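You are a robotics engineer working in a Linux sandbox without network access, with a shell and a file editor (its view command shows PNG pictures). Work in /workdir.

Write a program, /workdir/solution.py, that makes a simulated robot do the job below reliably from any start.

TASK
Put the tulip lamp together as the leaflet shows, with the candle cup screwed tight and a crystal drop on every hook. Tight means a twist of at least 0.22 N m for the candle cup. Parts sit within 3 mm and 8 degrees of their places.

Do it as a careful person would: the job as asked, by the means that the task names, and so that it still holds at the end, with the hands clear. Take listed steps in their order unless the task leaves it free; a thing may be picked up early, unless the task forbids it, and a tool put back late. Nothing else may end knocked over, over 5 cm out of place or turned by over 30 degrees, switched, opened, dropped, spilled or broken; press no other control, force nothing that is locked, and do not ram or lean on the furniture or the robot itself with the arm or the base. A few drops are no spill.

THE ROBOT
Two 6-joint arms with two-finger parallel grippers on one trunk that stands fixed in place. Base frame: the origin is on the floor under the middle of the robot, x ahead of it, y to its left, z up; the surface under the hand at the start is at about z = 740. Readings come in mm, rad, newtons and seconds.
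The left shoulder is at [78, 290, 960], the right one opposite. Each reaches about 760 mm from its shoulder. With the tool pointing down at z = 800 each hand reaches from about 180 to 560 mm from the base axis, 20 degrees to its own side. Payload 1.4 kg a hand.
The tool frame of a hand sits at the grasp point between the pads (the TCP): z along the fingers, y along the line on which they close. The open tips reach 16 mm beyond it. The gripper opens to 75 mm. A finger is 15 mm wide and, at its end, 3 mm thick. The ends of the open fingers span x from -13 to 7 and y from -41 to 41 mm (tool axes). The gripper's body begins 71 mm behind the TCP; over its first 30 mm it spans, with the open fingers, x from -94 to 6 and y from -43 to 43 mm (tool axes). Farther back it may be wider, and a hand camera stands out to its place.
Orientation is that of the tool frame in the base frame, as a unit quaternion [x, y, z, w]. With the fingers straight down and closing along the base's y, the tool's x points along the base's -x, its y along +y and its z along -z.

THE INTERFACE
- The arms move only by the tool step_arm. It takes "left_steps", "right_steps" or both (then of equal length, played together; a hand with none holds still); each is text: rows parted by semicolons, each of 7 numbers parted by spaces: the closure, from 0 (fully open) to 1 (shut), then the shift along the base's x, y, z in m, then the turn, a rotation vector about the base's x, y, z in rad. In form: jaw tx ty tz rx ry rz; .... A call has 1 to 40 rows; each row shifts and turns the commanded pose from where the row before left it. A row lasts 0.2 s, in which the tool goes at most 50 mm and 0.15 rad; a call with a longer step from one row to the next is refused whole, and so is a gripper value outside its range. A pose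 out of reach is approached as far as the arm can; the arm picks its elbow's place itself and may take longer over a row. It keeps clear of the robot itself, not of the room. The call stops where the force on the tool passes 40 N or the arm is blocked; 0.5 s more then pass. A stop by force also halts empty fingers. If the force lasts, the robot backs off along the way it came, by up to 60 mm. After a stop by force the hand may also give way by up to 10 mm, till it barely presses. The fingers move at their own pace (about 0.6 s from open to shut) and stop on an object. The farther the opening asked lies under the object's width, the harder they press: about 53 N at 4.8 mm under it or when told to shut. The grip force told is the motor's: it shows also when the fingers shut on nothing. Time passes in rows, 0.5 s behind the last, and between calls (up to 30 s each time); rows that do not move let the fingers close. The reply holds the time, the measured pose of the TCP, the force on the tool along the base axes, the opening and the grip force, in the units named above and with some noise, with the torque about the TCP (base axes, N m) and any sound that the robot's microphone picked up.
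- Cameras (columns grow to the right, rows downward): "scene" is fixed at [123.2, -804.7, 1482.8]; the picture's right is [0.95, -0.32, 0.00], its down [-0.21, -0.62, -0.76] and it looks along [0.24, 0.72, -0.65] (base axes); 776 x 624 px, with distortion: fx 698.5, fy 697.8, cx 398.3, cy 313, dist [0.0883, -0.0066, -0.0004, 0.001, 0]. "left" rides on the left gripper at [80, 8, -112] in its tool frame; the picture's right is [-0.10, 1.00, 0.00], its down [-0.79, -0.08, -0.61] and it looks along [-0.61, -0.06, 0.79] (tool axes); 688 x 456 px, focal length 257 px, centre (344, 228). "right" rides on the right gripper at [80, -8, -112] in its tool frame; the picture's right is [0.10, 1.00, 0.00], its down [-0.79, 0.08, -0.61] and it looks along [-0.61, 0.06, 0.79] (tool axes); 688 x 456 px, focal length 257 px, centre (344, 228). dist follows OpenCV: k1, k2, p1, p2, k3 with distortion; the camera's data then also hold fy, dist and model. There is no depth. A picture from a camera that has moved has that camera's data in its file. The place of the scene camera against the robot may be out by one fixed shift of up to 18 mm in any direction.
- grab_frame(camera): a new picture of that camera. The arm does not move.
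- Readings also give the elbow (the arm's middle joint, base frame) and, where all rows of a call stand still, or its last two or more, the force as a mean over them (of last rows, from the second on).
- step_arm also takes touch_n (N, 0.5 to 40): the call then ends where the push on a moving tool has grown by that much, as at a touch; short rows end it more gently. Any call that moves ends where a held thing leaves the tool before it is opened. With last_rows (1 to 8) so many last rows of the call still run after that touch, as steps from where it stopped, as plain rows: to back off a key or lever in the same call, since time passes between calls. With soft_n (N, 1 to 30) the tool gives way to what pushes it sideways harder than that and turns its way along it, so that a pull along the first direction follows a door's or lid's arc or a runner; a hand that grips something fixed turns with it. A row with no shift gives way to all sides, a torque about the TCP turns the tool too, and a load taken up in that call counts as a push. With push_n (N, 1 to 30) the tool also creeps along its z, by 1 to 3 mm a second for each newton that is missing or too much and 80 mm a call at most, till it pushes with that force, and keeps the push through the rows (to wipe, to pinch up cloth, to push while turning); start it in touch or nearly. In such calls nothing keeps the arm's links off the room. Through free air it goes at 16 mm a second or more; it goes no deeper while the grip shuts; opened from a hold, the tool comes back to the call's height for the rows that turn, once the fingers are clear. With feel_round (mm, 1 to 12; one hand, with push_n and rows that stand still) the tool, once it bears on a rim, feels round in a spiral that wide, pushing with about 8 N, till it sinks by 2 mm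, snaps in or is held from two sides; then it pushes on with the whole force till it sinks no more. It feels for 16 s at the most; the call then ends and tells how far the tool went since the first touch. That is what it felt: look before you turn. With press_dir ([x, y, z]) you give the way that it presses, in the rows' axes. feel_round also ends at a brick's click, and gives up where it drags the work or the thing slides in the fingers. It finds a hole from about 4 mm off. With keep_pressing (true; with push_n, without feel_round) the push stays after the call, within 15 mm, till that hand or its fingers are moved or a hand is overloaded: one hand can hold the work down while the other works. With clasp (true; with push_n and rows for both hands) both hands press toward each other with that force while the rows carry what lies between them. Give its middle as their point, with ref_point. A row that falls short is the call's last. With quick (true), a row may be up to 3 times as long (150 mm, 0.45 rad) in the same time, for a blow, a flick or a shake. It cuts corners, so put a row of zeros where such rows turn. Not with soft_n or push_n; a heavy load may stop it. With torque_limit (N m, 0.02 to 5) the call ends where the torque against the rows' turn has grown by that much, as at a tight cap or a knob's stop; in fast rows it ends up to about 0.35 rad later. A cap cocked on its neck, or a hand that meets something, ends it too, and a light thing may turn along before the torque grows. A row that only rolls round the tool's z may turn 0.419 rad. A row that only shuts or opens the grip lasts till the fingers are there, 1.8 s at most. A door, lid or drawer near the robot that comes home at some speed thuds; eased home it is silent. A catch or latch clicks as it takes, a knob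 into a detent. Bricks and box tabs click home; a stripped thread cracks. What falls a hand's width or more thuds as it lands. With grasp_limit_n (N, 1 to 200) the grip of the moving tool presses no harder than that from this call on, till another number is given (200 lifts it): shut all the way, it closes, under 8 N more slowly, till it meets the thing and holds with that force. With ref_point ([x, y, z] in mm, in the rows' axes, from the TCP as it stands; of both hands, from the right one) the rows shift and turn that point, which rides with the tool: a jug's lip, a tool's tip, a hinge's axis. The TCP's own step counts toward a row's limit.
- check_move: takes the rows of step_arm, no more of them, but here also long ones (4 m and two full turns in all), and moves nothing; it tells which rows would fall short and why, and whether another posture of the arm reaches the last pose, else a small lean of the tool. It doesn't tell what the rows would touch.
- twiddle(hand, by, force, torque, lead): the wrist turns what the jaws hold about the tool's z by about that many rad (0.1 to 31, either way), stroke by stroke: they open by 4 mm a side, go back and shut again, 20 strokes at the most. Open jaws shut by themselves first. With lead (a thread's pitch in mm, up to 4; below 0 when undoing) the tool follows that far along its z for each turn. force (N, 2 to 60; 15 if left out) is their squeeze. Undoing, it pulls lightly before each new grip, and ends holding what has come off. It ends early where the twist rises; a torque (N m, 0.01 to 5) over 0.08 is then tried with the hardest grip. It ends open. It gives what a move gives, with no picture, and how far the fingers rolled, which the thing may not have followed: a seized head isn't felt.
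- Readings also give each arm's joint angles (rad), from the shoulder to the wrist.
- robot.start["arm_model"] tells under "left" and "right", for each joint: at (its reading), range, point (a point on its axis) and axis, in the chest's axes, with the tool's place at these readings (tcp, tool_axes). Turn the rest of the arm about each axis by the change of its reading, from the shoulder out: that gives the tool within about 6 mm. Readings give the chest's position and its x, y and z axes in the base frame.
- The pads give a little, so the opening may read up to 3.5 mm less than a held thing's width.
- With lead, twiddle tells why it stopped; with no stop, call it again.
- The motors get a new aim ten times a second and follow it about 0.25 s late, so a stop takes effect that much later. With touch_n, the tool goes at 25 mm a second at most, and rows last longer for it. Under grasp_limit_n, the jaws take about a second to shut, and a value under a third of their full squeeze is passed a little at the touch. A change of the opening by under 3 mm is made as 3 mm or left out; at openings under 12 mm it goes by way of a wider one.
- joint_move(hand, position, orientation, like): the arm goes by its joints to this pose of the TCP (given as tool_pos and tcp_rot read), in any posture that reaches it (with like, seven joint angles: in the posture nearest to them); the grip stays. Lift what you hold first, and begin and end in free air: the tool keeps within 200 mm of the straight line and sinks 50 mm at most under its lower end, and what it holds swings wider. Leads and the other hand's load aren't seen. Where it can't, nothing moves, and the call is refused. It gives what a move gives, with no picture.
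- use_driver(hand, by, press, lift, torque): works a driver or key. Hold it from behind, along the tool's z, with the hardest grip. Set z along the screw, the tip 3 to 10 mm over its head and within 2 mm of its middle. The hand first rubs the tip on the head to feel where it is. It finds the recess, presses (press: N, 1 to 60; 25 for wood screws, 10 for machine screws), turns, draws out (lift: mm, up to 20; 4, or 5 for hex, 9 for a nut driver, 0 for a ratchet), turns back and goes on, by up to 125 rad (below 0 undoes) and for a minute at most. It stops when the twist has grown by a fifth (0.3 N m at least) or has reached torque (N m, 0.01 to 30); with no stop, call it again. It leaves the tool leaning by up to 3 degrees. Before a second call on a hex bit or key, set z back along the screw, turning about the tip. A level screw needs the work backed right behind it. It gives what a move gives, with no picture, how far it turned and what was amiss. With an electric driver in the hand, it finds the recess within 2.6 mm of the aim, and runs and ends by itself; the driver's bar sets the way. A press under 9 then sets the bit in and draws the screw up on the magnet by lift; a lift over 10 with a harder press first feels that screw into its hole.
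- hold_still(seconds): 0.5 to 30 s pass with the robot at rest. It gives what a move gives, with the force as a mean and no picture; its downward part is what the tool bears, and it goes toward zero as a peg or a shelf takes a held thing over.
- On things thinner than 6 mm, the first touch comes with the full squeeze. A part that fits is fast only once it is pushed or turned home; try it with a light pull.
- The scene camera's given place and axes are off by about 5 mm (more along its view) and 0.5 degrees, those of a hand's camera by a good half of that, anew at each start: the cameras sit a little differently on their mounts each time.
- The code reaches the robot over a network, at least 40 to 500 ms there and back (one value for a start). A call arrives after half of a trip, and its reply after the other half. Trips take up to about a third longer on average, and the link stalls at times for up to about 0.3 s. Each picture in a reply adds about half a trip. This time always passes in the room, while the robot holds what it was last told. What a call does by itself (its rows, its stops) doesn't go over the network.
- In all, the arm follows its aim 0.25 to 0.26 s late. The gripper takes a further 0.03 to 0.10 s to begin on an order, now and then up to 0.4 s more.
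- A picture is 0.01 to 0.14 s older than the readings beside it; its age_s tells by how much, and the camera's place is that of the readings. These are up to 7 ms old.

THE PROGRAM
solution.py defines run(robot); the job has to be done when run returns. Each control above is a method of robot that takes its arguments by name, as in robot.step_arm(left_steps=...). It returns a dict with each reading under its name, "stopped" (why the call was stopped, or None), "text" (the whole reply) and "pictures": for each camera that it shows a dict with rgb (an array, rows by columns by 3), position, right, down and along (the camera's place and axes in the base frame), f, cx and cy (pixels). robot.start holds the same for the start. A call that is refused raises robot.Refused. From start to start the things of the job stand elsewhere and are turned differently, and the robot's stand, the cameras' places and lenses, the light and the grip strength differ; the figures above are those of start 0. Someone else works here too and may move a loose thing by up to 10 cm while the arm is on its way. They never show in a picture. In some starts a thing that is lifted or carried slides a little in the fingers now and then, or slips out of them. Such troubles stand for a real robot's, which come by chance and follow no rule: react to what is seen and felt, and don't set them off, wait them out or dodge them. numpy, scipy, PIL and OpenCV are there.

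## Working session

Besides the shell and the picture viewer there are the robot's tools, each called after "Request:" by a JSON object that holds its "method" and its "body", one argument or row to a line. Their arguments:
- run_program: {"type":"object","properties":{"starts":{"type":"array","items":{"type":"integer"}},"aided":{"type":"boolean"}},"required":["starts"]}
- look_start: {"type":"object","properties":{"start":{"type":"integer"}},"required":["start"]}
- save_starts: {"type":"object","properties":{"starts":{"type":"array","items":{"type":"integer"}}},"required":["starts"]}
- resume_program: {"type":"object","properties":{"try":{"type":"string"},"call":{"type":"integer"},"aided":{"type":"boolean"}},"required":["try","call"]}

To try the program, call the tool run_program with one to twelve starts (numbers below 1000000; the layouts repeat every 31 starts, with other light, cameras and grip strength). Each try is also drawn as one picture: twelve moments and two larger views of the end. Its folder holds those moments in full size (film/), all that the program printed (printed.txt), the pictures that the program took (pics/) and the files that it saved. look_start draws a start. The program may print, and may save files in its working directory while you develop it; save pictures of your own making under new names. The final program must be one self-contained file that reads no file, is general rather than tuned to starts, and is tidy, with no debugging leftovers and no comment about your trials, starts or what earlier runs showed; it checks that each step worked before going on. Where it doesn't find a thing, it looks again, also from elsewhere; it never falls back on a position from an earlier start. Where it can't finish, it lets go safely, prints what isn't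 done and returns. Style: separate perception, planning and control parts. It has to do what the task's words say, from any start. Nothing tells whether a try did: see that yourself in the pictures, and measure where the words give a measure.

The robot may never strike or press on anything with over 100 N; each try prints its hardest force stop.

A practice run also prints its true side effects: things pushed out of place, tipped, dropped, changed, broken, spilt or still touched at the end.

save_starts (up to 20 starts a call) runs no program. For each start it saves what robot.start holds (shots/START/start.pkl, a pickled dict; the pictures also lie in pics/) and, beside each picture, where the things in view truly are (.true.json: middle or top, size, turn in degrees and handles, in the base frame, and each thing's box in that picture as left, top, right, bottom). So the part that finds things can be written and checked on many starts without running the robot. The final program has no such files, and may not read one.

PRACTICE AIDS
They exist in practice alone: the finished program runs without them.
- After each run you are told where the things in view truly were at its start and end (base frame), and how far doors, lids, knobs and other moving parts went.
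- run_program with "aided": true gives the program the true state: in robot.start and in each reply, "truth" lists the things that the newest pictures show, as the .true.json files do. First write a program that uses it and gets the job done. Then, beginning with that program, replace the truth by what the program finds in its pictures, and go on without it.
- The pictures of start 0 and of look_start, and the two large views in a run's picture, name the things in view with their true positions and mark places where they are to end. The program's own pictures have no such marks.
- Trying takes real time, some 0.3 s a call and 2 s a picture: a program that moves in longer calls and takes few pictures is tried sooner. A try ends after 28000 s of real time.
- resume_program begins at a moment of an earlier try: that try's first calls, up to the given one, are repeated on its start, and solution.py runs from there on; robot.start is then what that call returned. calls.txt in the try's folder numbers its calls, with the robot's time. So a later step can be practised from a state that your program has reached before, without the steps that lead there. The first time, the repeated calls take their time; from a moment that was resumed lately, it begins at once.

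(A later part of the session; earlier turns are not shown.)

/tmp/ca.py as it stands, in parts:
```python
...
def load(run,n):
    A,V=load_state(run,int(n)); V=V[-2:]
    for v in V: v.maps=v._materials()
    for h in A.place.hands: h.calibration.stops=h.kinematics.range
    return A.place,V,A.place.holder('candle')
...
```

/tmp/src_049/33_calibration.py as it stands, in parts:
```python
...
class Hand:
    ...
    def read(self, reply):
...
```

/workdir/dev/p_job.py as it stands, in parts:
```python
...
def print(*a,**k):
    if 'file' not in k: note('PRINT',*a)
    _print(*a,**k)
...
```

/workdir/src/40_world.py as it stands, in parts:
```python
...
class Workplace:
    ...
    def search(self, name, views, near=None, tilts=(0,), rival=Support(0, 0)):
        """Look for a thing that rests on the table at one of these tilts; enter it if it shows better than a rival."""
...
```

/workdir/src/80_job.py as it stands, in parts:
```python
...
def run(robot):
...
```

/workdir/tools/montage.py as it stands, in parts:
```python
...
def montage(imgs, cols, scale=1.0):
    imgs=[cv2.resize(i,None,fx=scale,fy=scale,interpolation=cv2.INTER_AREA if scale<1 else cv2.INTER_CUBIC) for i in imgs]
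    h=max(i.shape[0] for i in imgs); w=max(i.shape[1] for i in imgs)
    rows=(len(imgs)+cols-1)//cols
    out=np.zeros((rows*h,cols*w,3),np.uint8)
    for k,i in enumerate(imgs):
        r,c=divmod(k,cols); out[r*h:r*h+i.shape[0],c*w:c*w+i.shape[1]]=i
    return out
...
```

View /workdir/view/end_a.png

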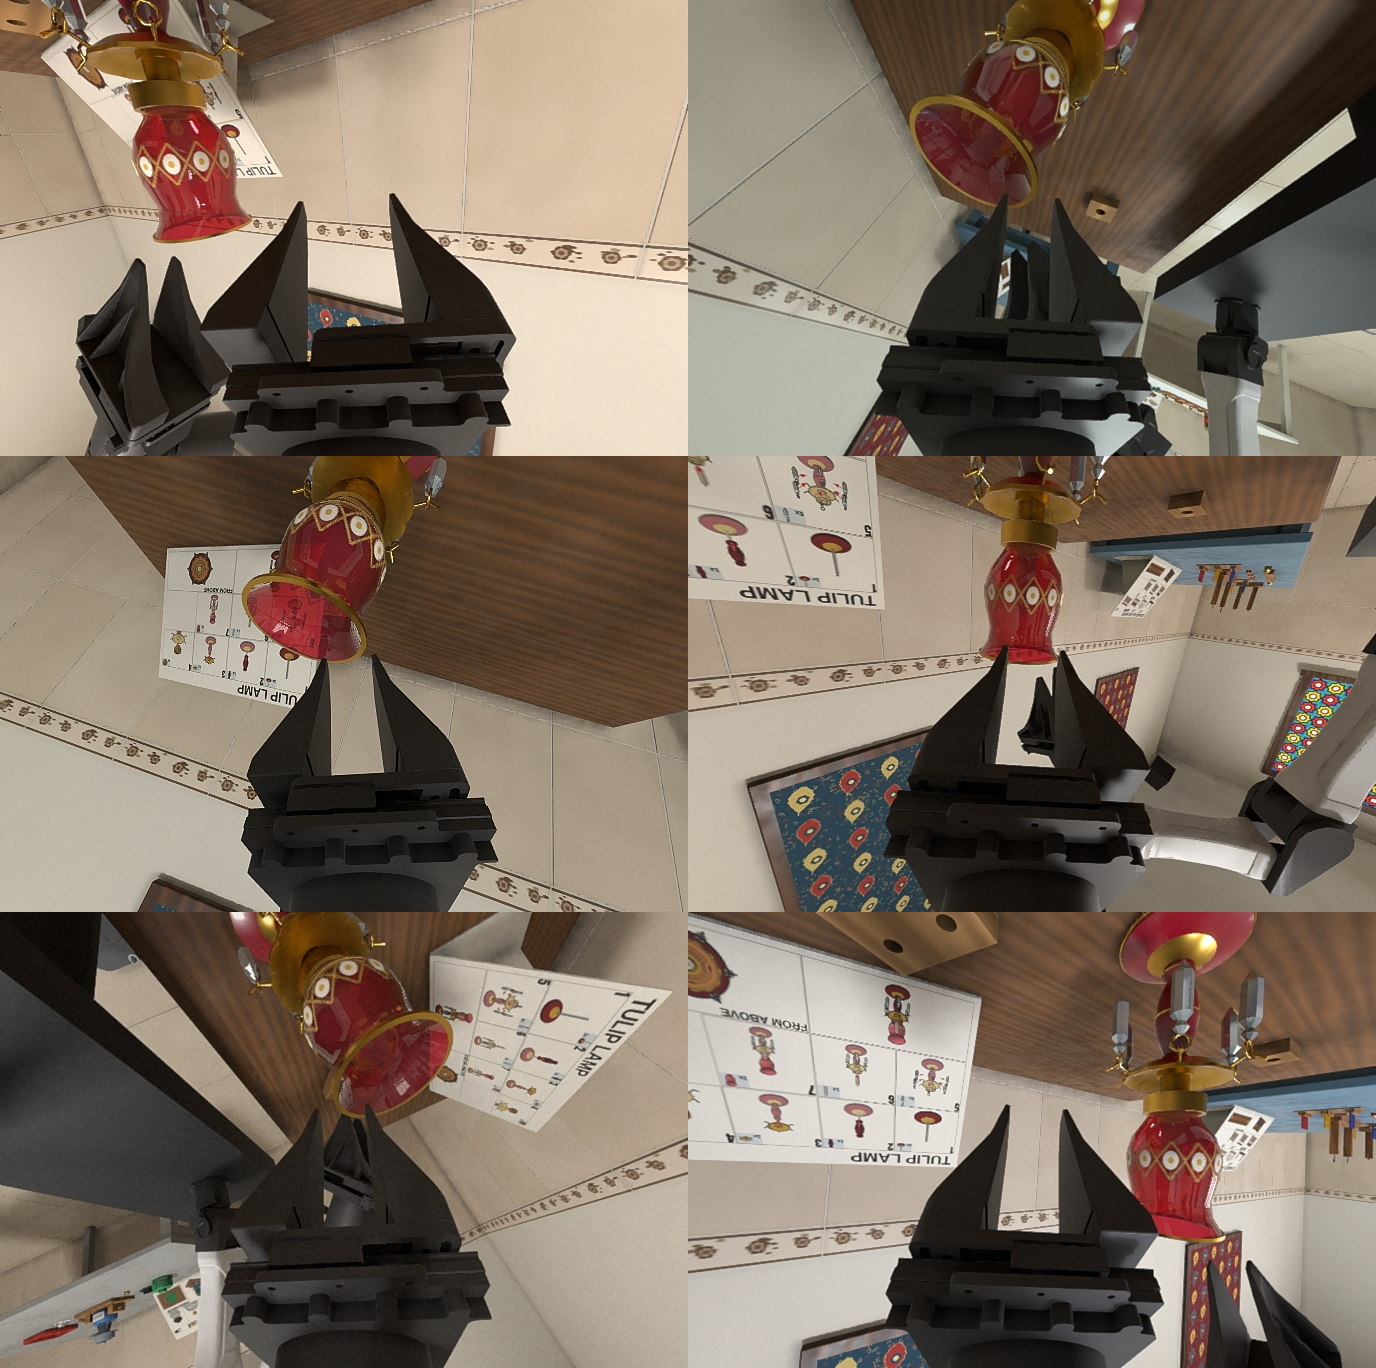

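View /workdir/view/end_b.png

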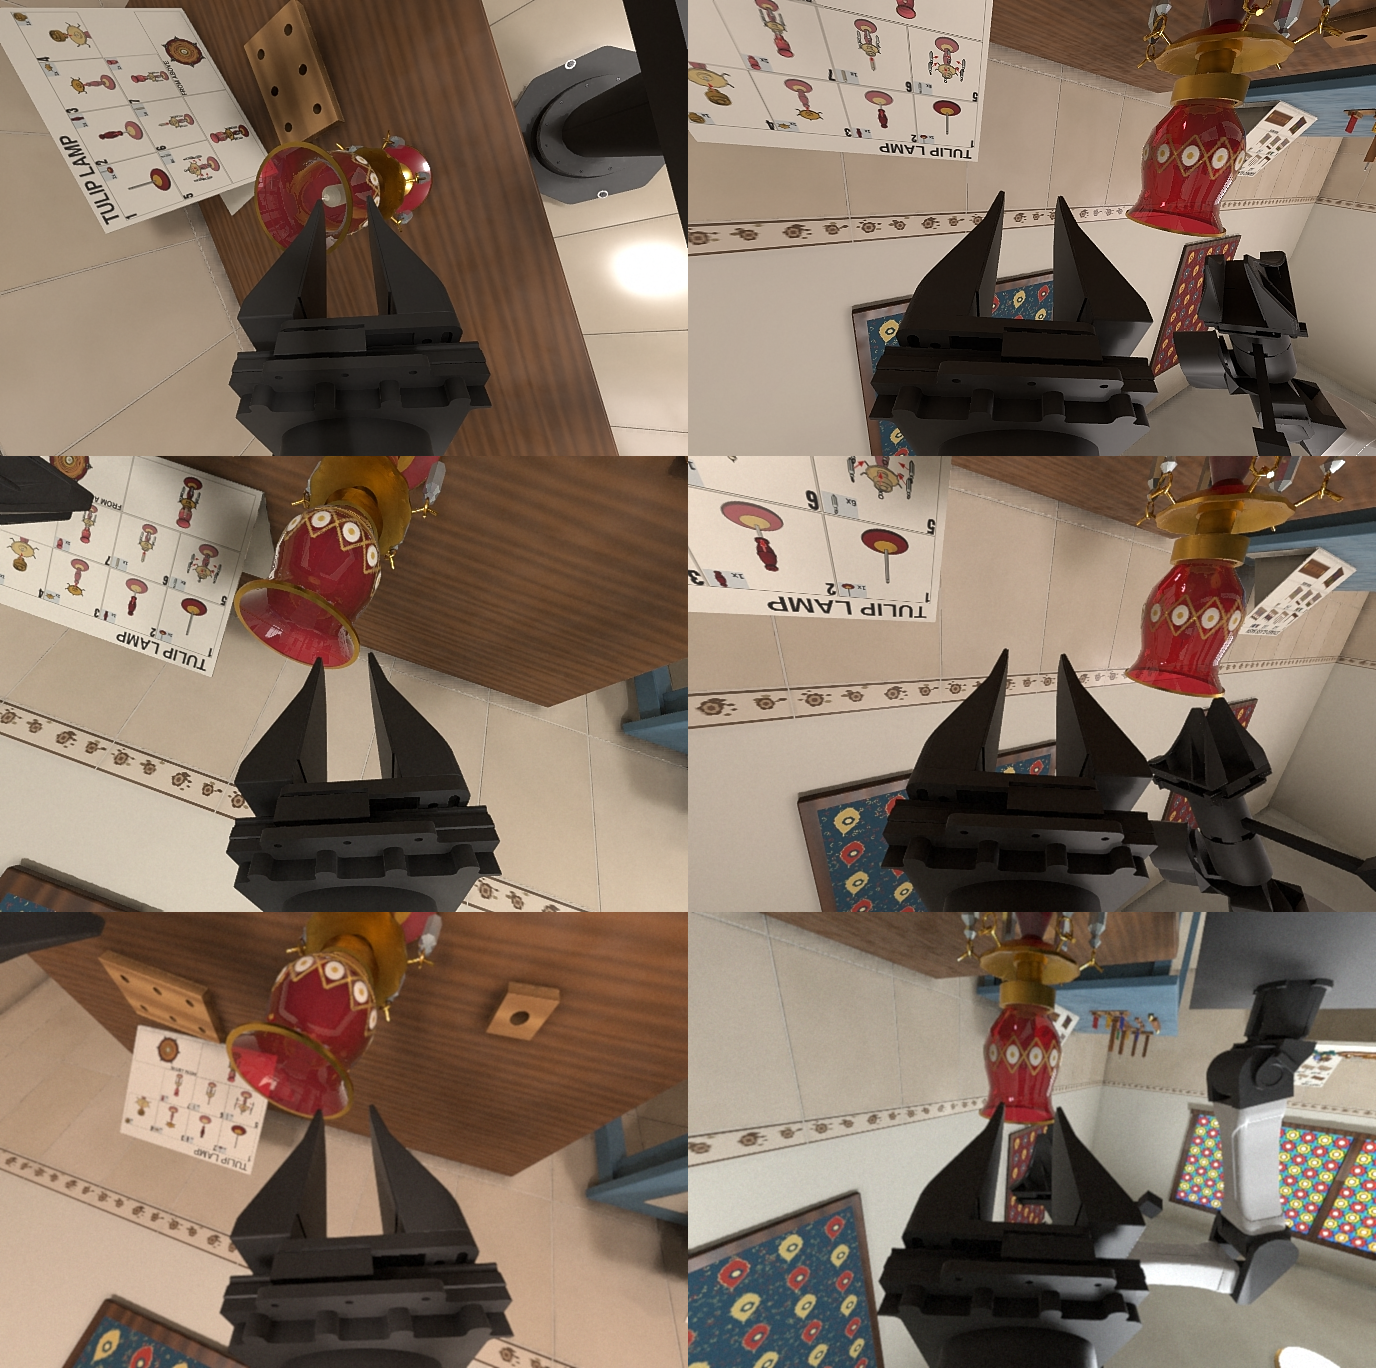

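```bash
cd /workdir && for s in 364 365 367 369 372 374; do echo "== $s"; ls runs/059_start$s/film | tail -3 | tr '\n' ' '; ls runs/059_start$s/pics/*.png | sort -V | tail -14 | xargs -n1 basename | tr '\n' ' '; echo; done; python3 -c "
from PIL import Image
print(Image.open('runs/059_start364/film.png').size, Image.open('runs/059_start364/film/10_952s.png').size)"; cat tools/montage.py; cat runs/059_start364/pics/484_left.json
```

```text
== 364
09_729s.png 10_952s.png 11_1023s.png 459_right.png 463_right.png 465_right.png 470_right.png 473_left.png 474_right.png 476_left.png 477_right.png 480_left.png 481_right.png 484_left.png 485_right.png 490_left.png 491_right.png 
== 365
09_837s.png 10_928s.png 11_1041s.png 506_right.png 510_left.png 512_left.png 517_left.png 519_left.png 520_right.png 522_left.png 523_right.png 527_left.png 528_right.png 530_left.png 531_right.png 537_left.png 538_right.png 
== 367
09_873s.png 10_1048s.png 11_1188s.png 504_right.png 508_left.png 510_left.png 514_left.png 518_left.png 519_right.png 521_left.png 522_right.png 525_left.png 526_right.png 531_left.png 532_right.png 537_left.png 538_right.png 
== 369
09_806s.png 10_947s.png 11_1074s.png 504_right.png 508_left.png 510_left.png 515_left.png 517_left.png 518_right.png 520_left.png 521_right.png 525_left.png 526_right.png 528_left.png 529_right.png 534_left.png 535_right.png 
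== 372
09_664s.png 10_938s.png 11_1000s.png 443_right.png 447_left.png 449_left.png 454_left.png 456_left.png 457_right.png 459_left.png 460_right.png 463_left.png 464_right.png 466_left.png 467_right.png 473_left.png 474_right.png 
== 374
09_832s.png 10_975s.png 11_1099s.png 535_right.png 540_left.png 541_right.png 545_left.png 547_left.png 551_left.png 553_left.png 554_right.png 556_left.png 557_right.png 562_left.png 563_right.png 568_left.png 569_right.png 
(1280, 1000) (640, 400)
import sys, cv2, numpy as np
def montage(imgs, cols, scale=1.0):
    imgs=[cv2.resize(i,None,fx=scale,fy=scale,interpolation=cv2.INTER_AREA if scale<1 else cv2.INTER_CUBIC) for i in imgs]
    h=max(i.shape[0] for i in imgs); w=max(i.shape[1] for i in imgs)
    rows=(len(imgs)+cols-1)//cols
    out=np.zeros((rows*h,cols*w,3),np.uint8)
    for k,i in enumerate(imgs):
        r,c=divmod(k,cols); out[r*h:r*h+i.shape[0],c*w:c*w+i.shape[1]]=i
    return out
if __name__=='__main__':
    out=sys.argv[1]; cols=int(sys.argv[2]); sc=float(sys.argv[3])
    cv2.imwrite(out,montage([cv2.imread(f) for f in sys.argv[4:]],cols,sc))
{"position": [322.6, 177.3, 966.6], "right": [0.4829, 0.8725, 0.074], "down": [-0.3429, 0.1107, 0.9329], "along": [0.8058, -0.4758, 0.3527], "f": 256.6, "cx": 344.0, "cy": 228.0, "age_s": 0.1}
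```

```bash
cd /workdir && cat > tools/before_shade.py <<'P'
"""Crops round the finished lamp from the last pictures that show it, one row for each run."""
import sys, glob, json, re, cv2, numpy as np
sys.path.insert(0, 'tools')
from montage import montage
ENDS = {364: (470, -67), 365: (408, -14), 367: (379, 14), 369: (443, -46), 372: (439, 49), 374: (301, 96)}
tiles = []
for s in map(int, sys.argv[2:]):
    row = []
    files = sorted(glob.glob(f'runs/059_start{s}/pics/*_left.png') + glob.glob(f'runs/059_start{s}/pics/*_right.png'),
                   key=lambda f: int(re.search(r'pics/(\d+)', f).group(1)))
    for f in files:
        c = json.load(open(f[:-3] + 'json'))
        R = np.array([c['right'], c['down'], c['along']])
        p = R @ (np.array([*ENDS[s], 900.0]) - c['position'])
        if p[2] < 80: continue
        u, v, r = c['cx'] + c['f'] * p[0] / p[2], c['cy'] + c['f'] * p[1] / p[2], c['f'] * 115 / p[2]
        if not (20 < u < 668 and 20 < v < 436): continue
        k = 260 / (2 * r)
        t = cv2.warpAffine(cv2.imread(f), np.array([[k, 0, 130 - k * u], [0, k, 130 - k * v]]), (260, 260), flags=cv2.INTER_CUBIC)
        t = np.ascontiguousarray(t[::-1, ::-1])
        cv2.putText(t, f'{s} ' + f.split('/')[-1][:-4], (3, 14), 0, 0.5, (0, 255, 255), 1)
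        row.append(t)
    tiles += row[-18:-6]
cv2.imwrite(sys.argv[1], montage(tiles, 6))
P
python3 tools/before_shade.py view/end_c.png 364 365 367; python3 tools/before_shade.py view/end_d.png 369 372 374
```

```text
(no output)
```

View /workdir/view/end_c.png

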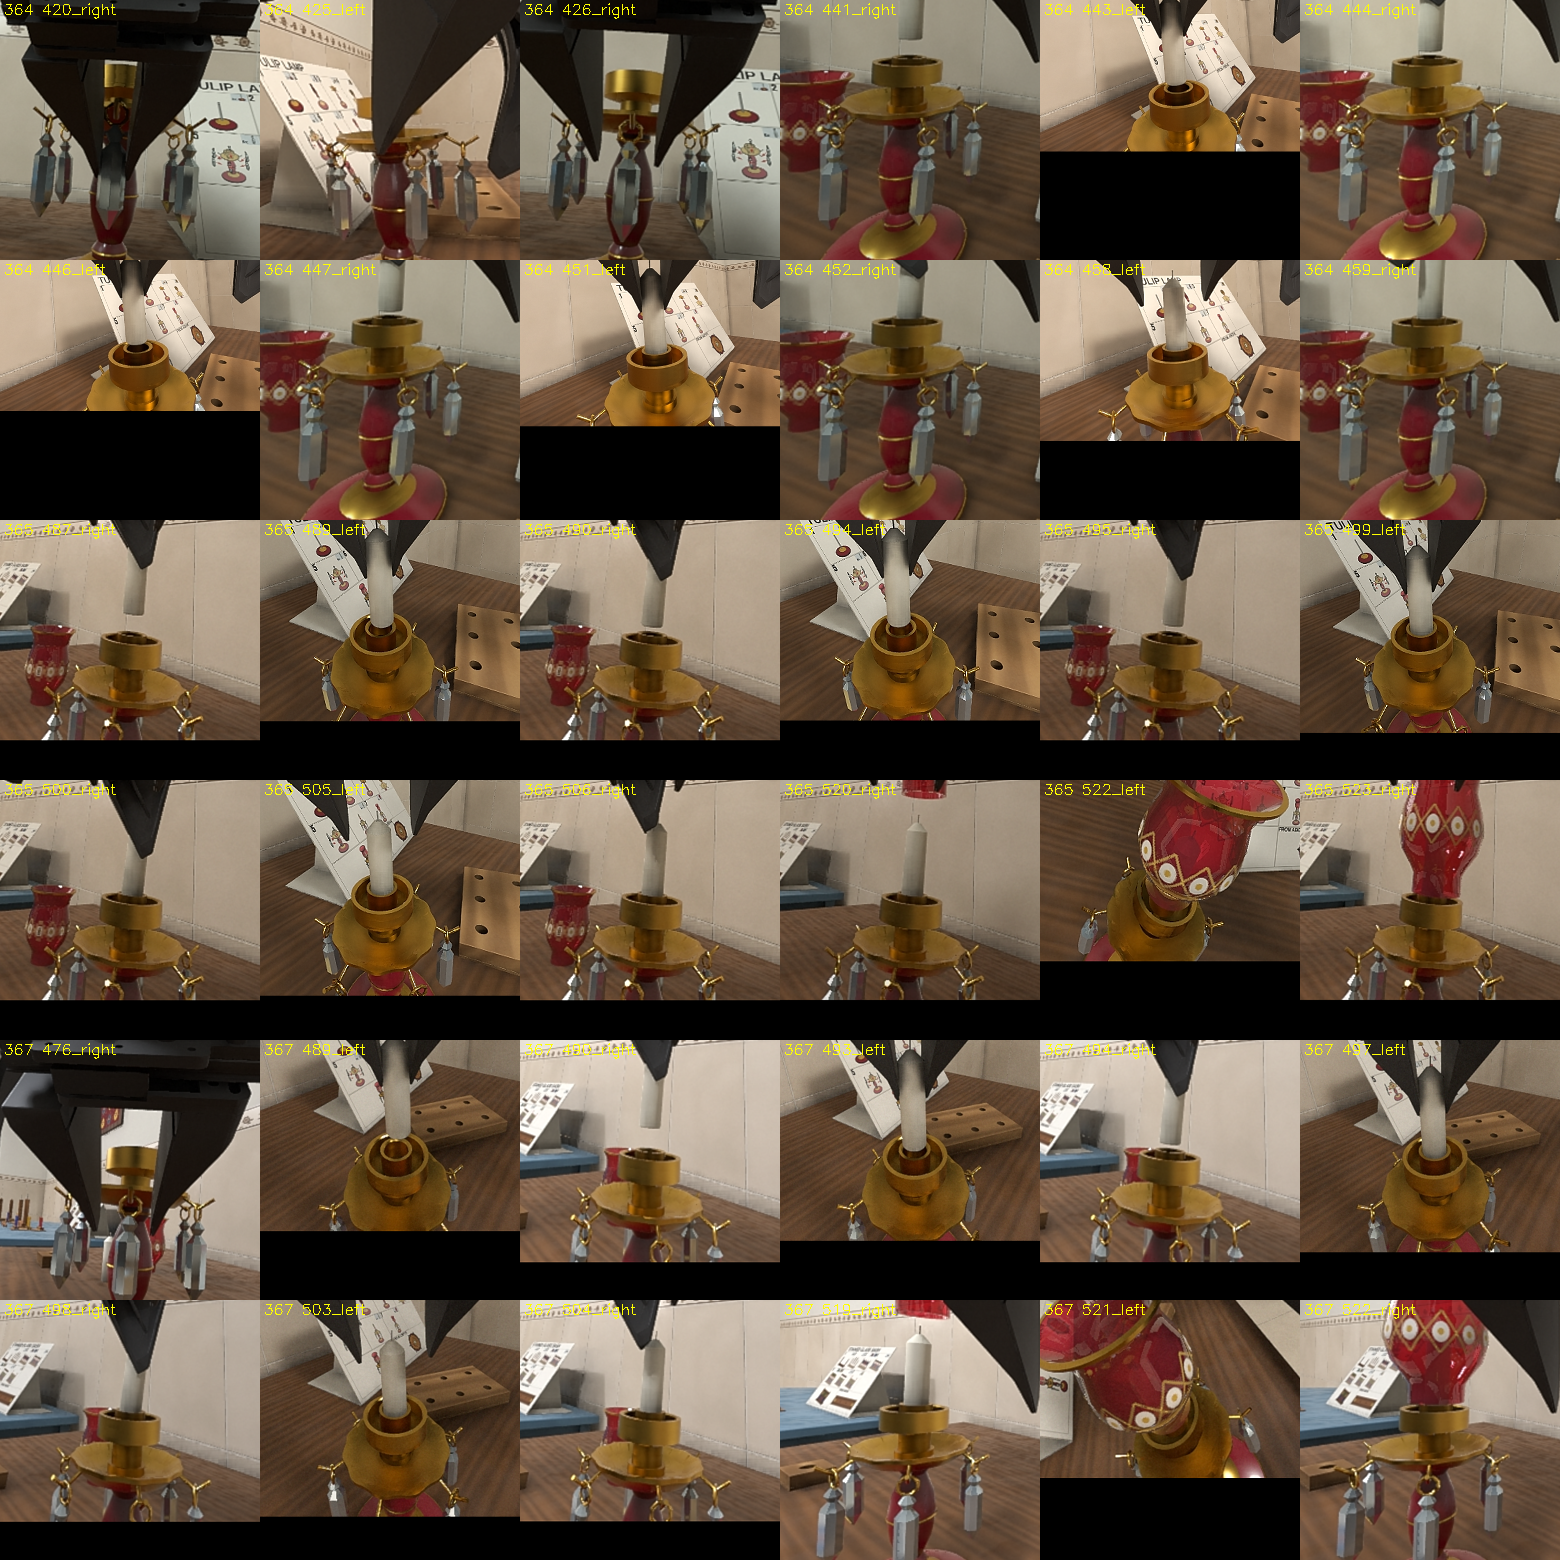

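View /workdir/view/end_d.png

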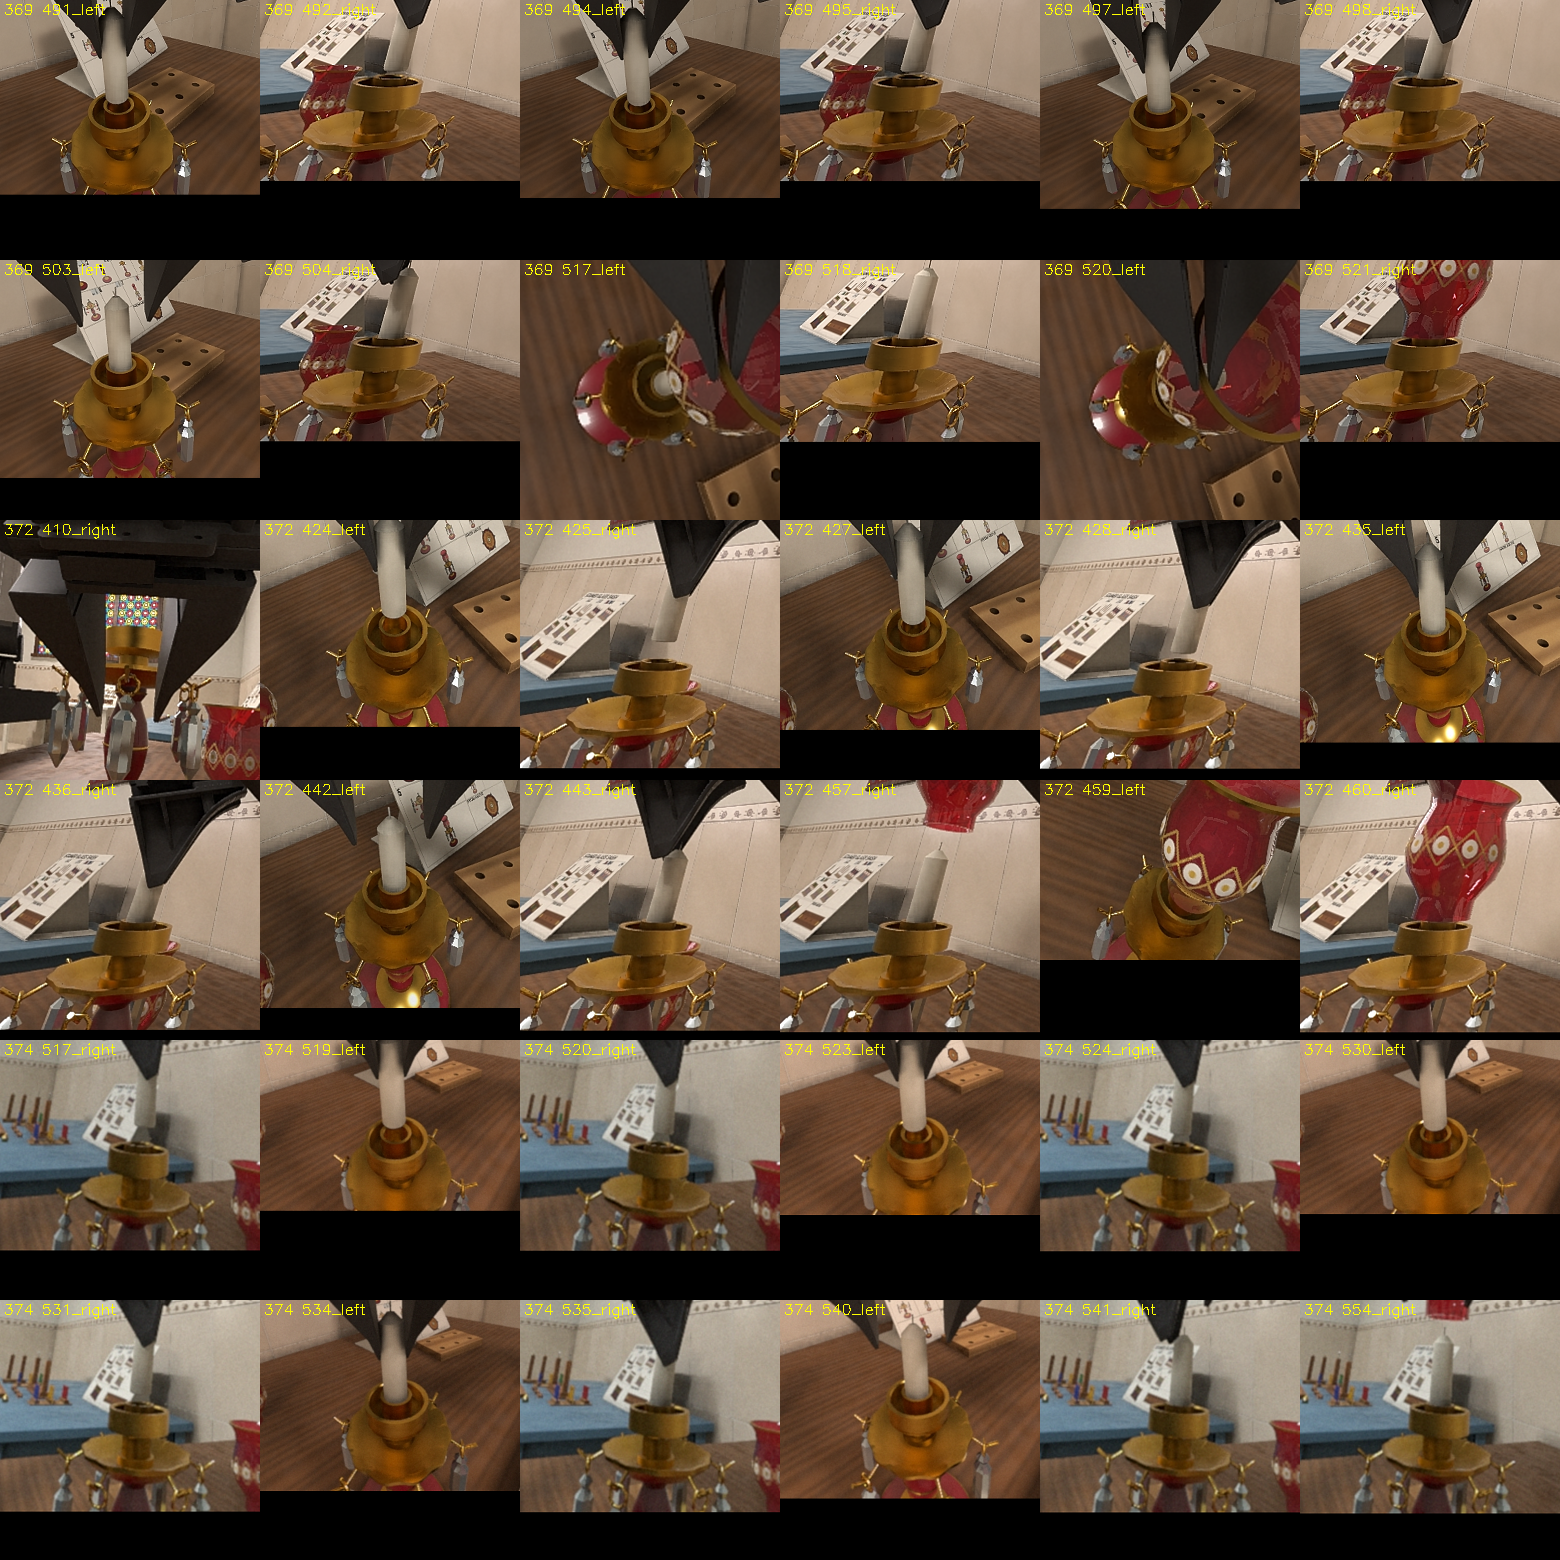

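```bash
cd /workdir && cat > tools/sixth.py <<'P'
import sys, glob, json, re, cv2, numpy as np
sys.path.insert(0, 'tools')
from montage import montage
MISSING = {364: (498, -118), 367: (410, 63), 369: (482, -3)}
tiles = []
for s, xy in MISSING.items():
    row = []
    files = sorted(glob.glob(f'runs/059_start{s}/pics/*_left.png') + glob.glob(f'runs/059_start{s}/pics/*_right.png'),
                   key=lambda f: int(re.search(r'pics/(\d+)', f).group(1)))
    for f in files:
        c = json.load(open(f[:-3] + 'json'))
        p = np.array([c['right'], c['down'], c['along']]) @ (np.array([*xy, 845.0]) - c['position'])
        if p[2] < 80: continue
        u, v, r = c['cx'] + c['f'] * p[0] / p[2], c['cy'] + c['f'] * p[1] / p[2], c['f'] * 110 / p[2]
        if not (0 < u < 688 and 0 < v < 456): continue
        k = 300 / (2 * r)
        t = cv2.warpAffine(cv2.imread(f), np.array([[k, 0, 150 - k * u], [0, k, 150 - k * v]]), (300, 300), flags=cv2.INTER_CUBIC)
        t = np.ascontiguousarray(t[::-1, ::-1])
        cv2.circle(t, (150, 150), 34, (0, 255, 0), 1)
        cv2.putText(t, f'{s} ' + f.split('/')[-1][:-4], (3, 14), 0, 0.5, (0, 255, 255), 1)
        row.append(t)
    tiles += row[-5:]
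cv2.imwrite('view/end_e.png', montage(tiles, 5))
P
python3 tools/sixth.py; md5sum solution.py
```

```text
91f0c2fabfc06df87ba112c52a5e1fd1  solution.py
```

View /workdir/view/end_e.png

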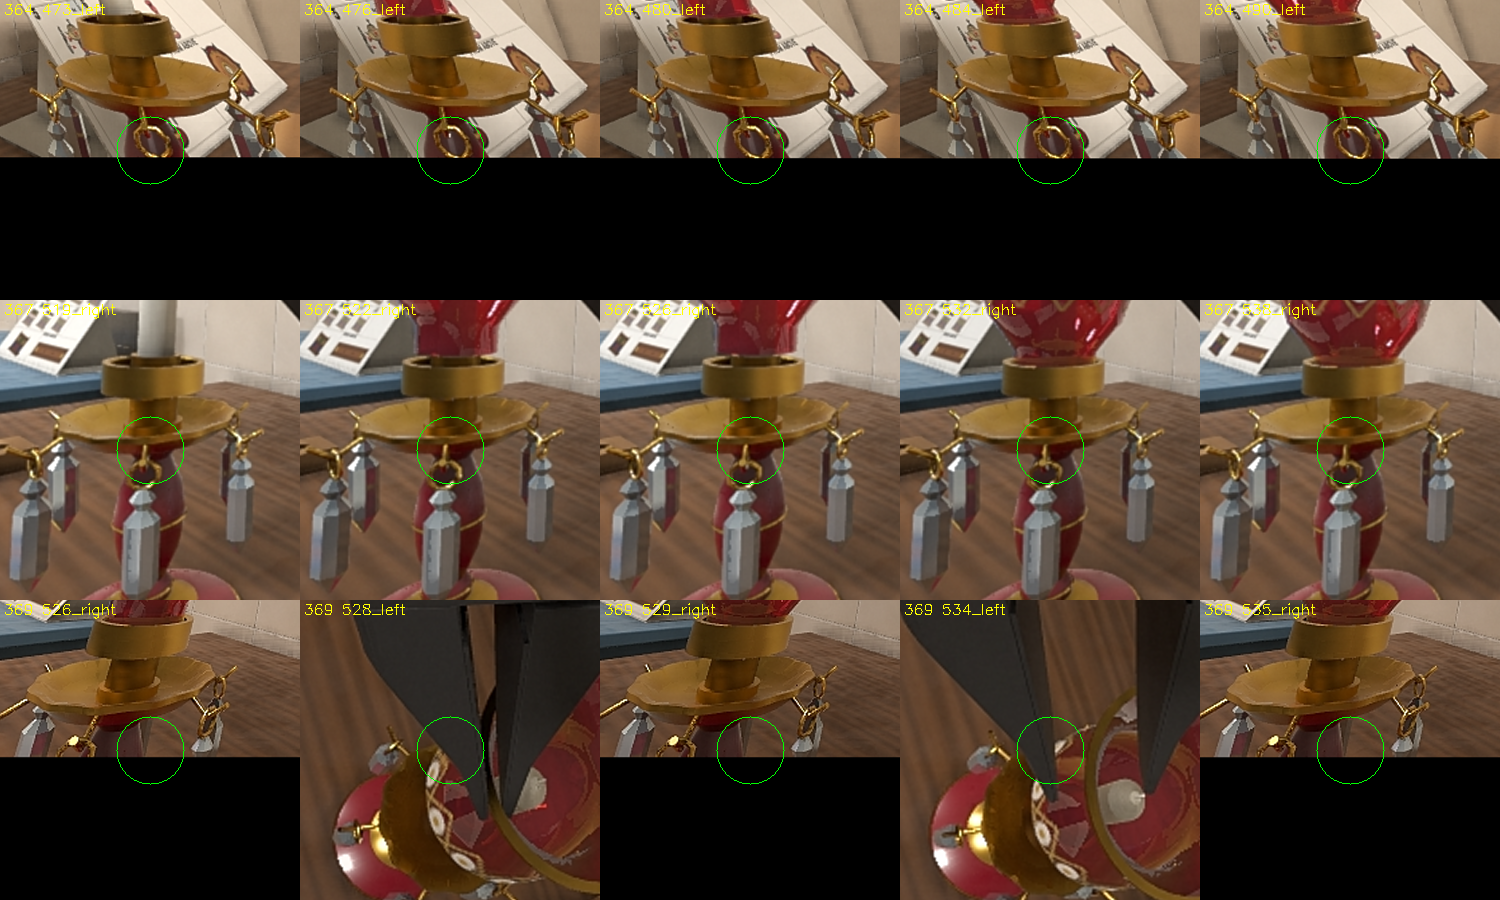

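```bash
cd /workdir && python3 - <<'P'
s=open('tools/sixth.py').read()
s=s.replace("        if p[2] < 80: continue\n","""        ax = np.array({364: (470, -67), 367: (379, 14), 369: (443, -46)}[s], float)
        d = np.array(c['position'][:2]) - ax
        if p[2] < 50 or d @ (np.array(xy) - ax) / np.linalg.norm(d) / 58 < -0.6: continue
""").replace("845.0","858.0").replace("c['f'] * 110","c['f'] * 80")
open('tools/sixth.py','w').write(s)
P
python3 tools/sixth.py
```

```text
(no output)
```

View /workdir/view/end_e.png

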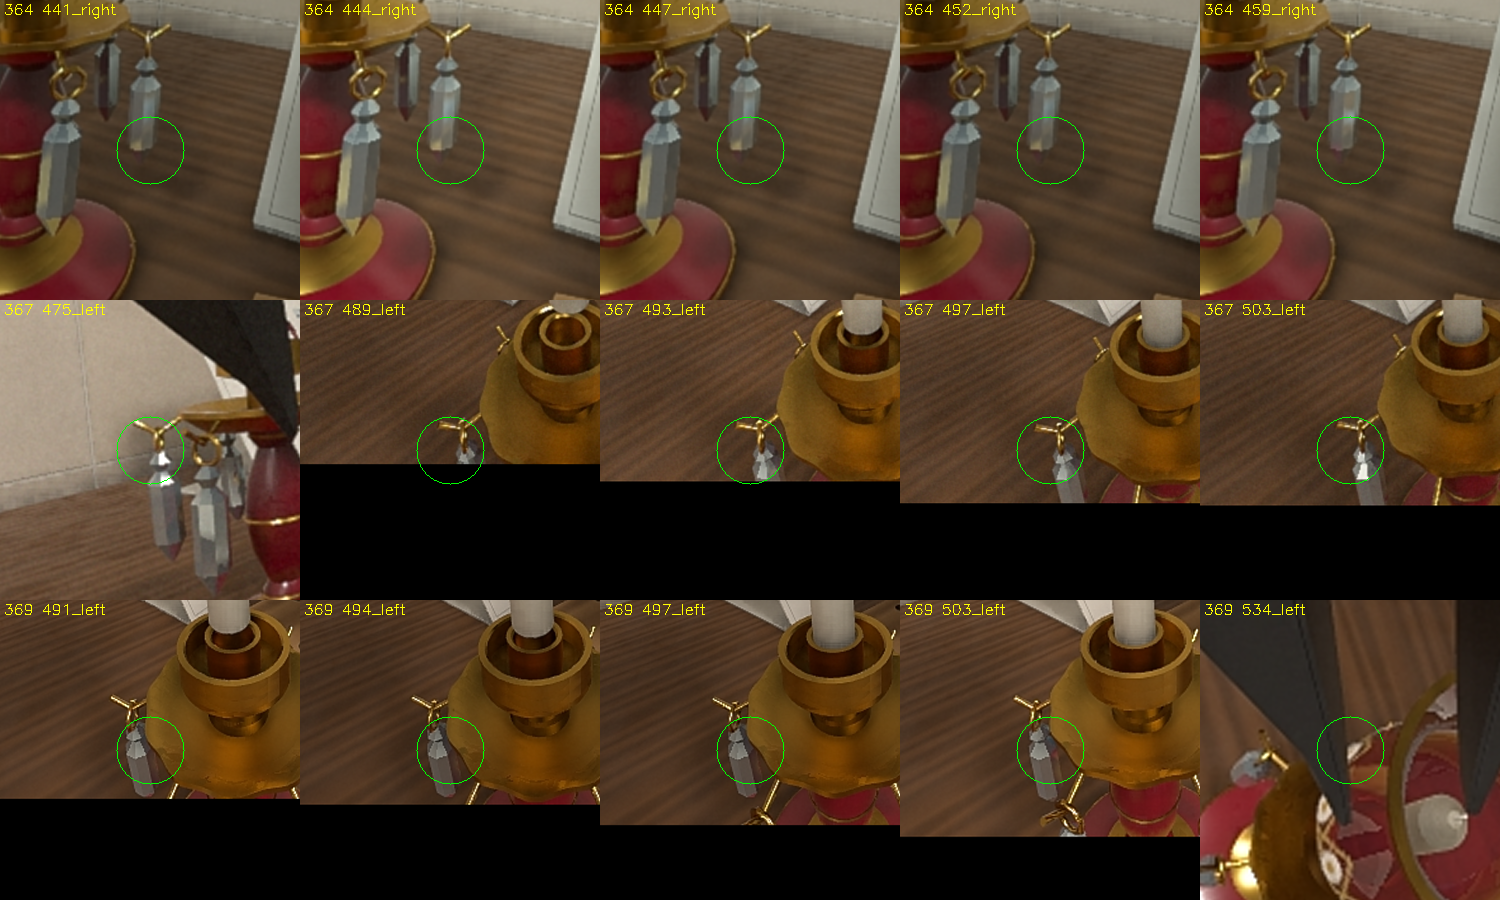

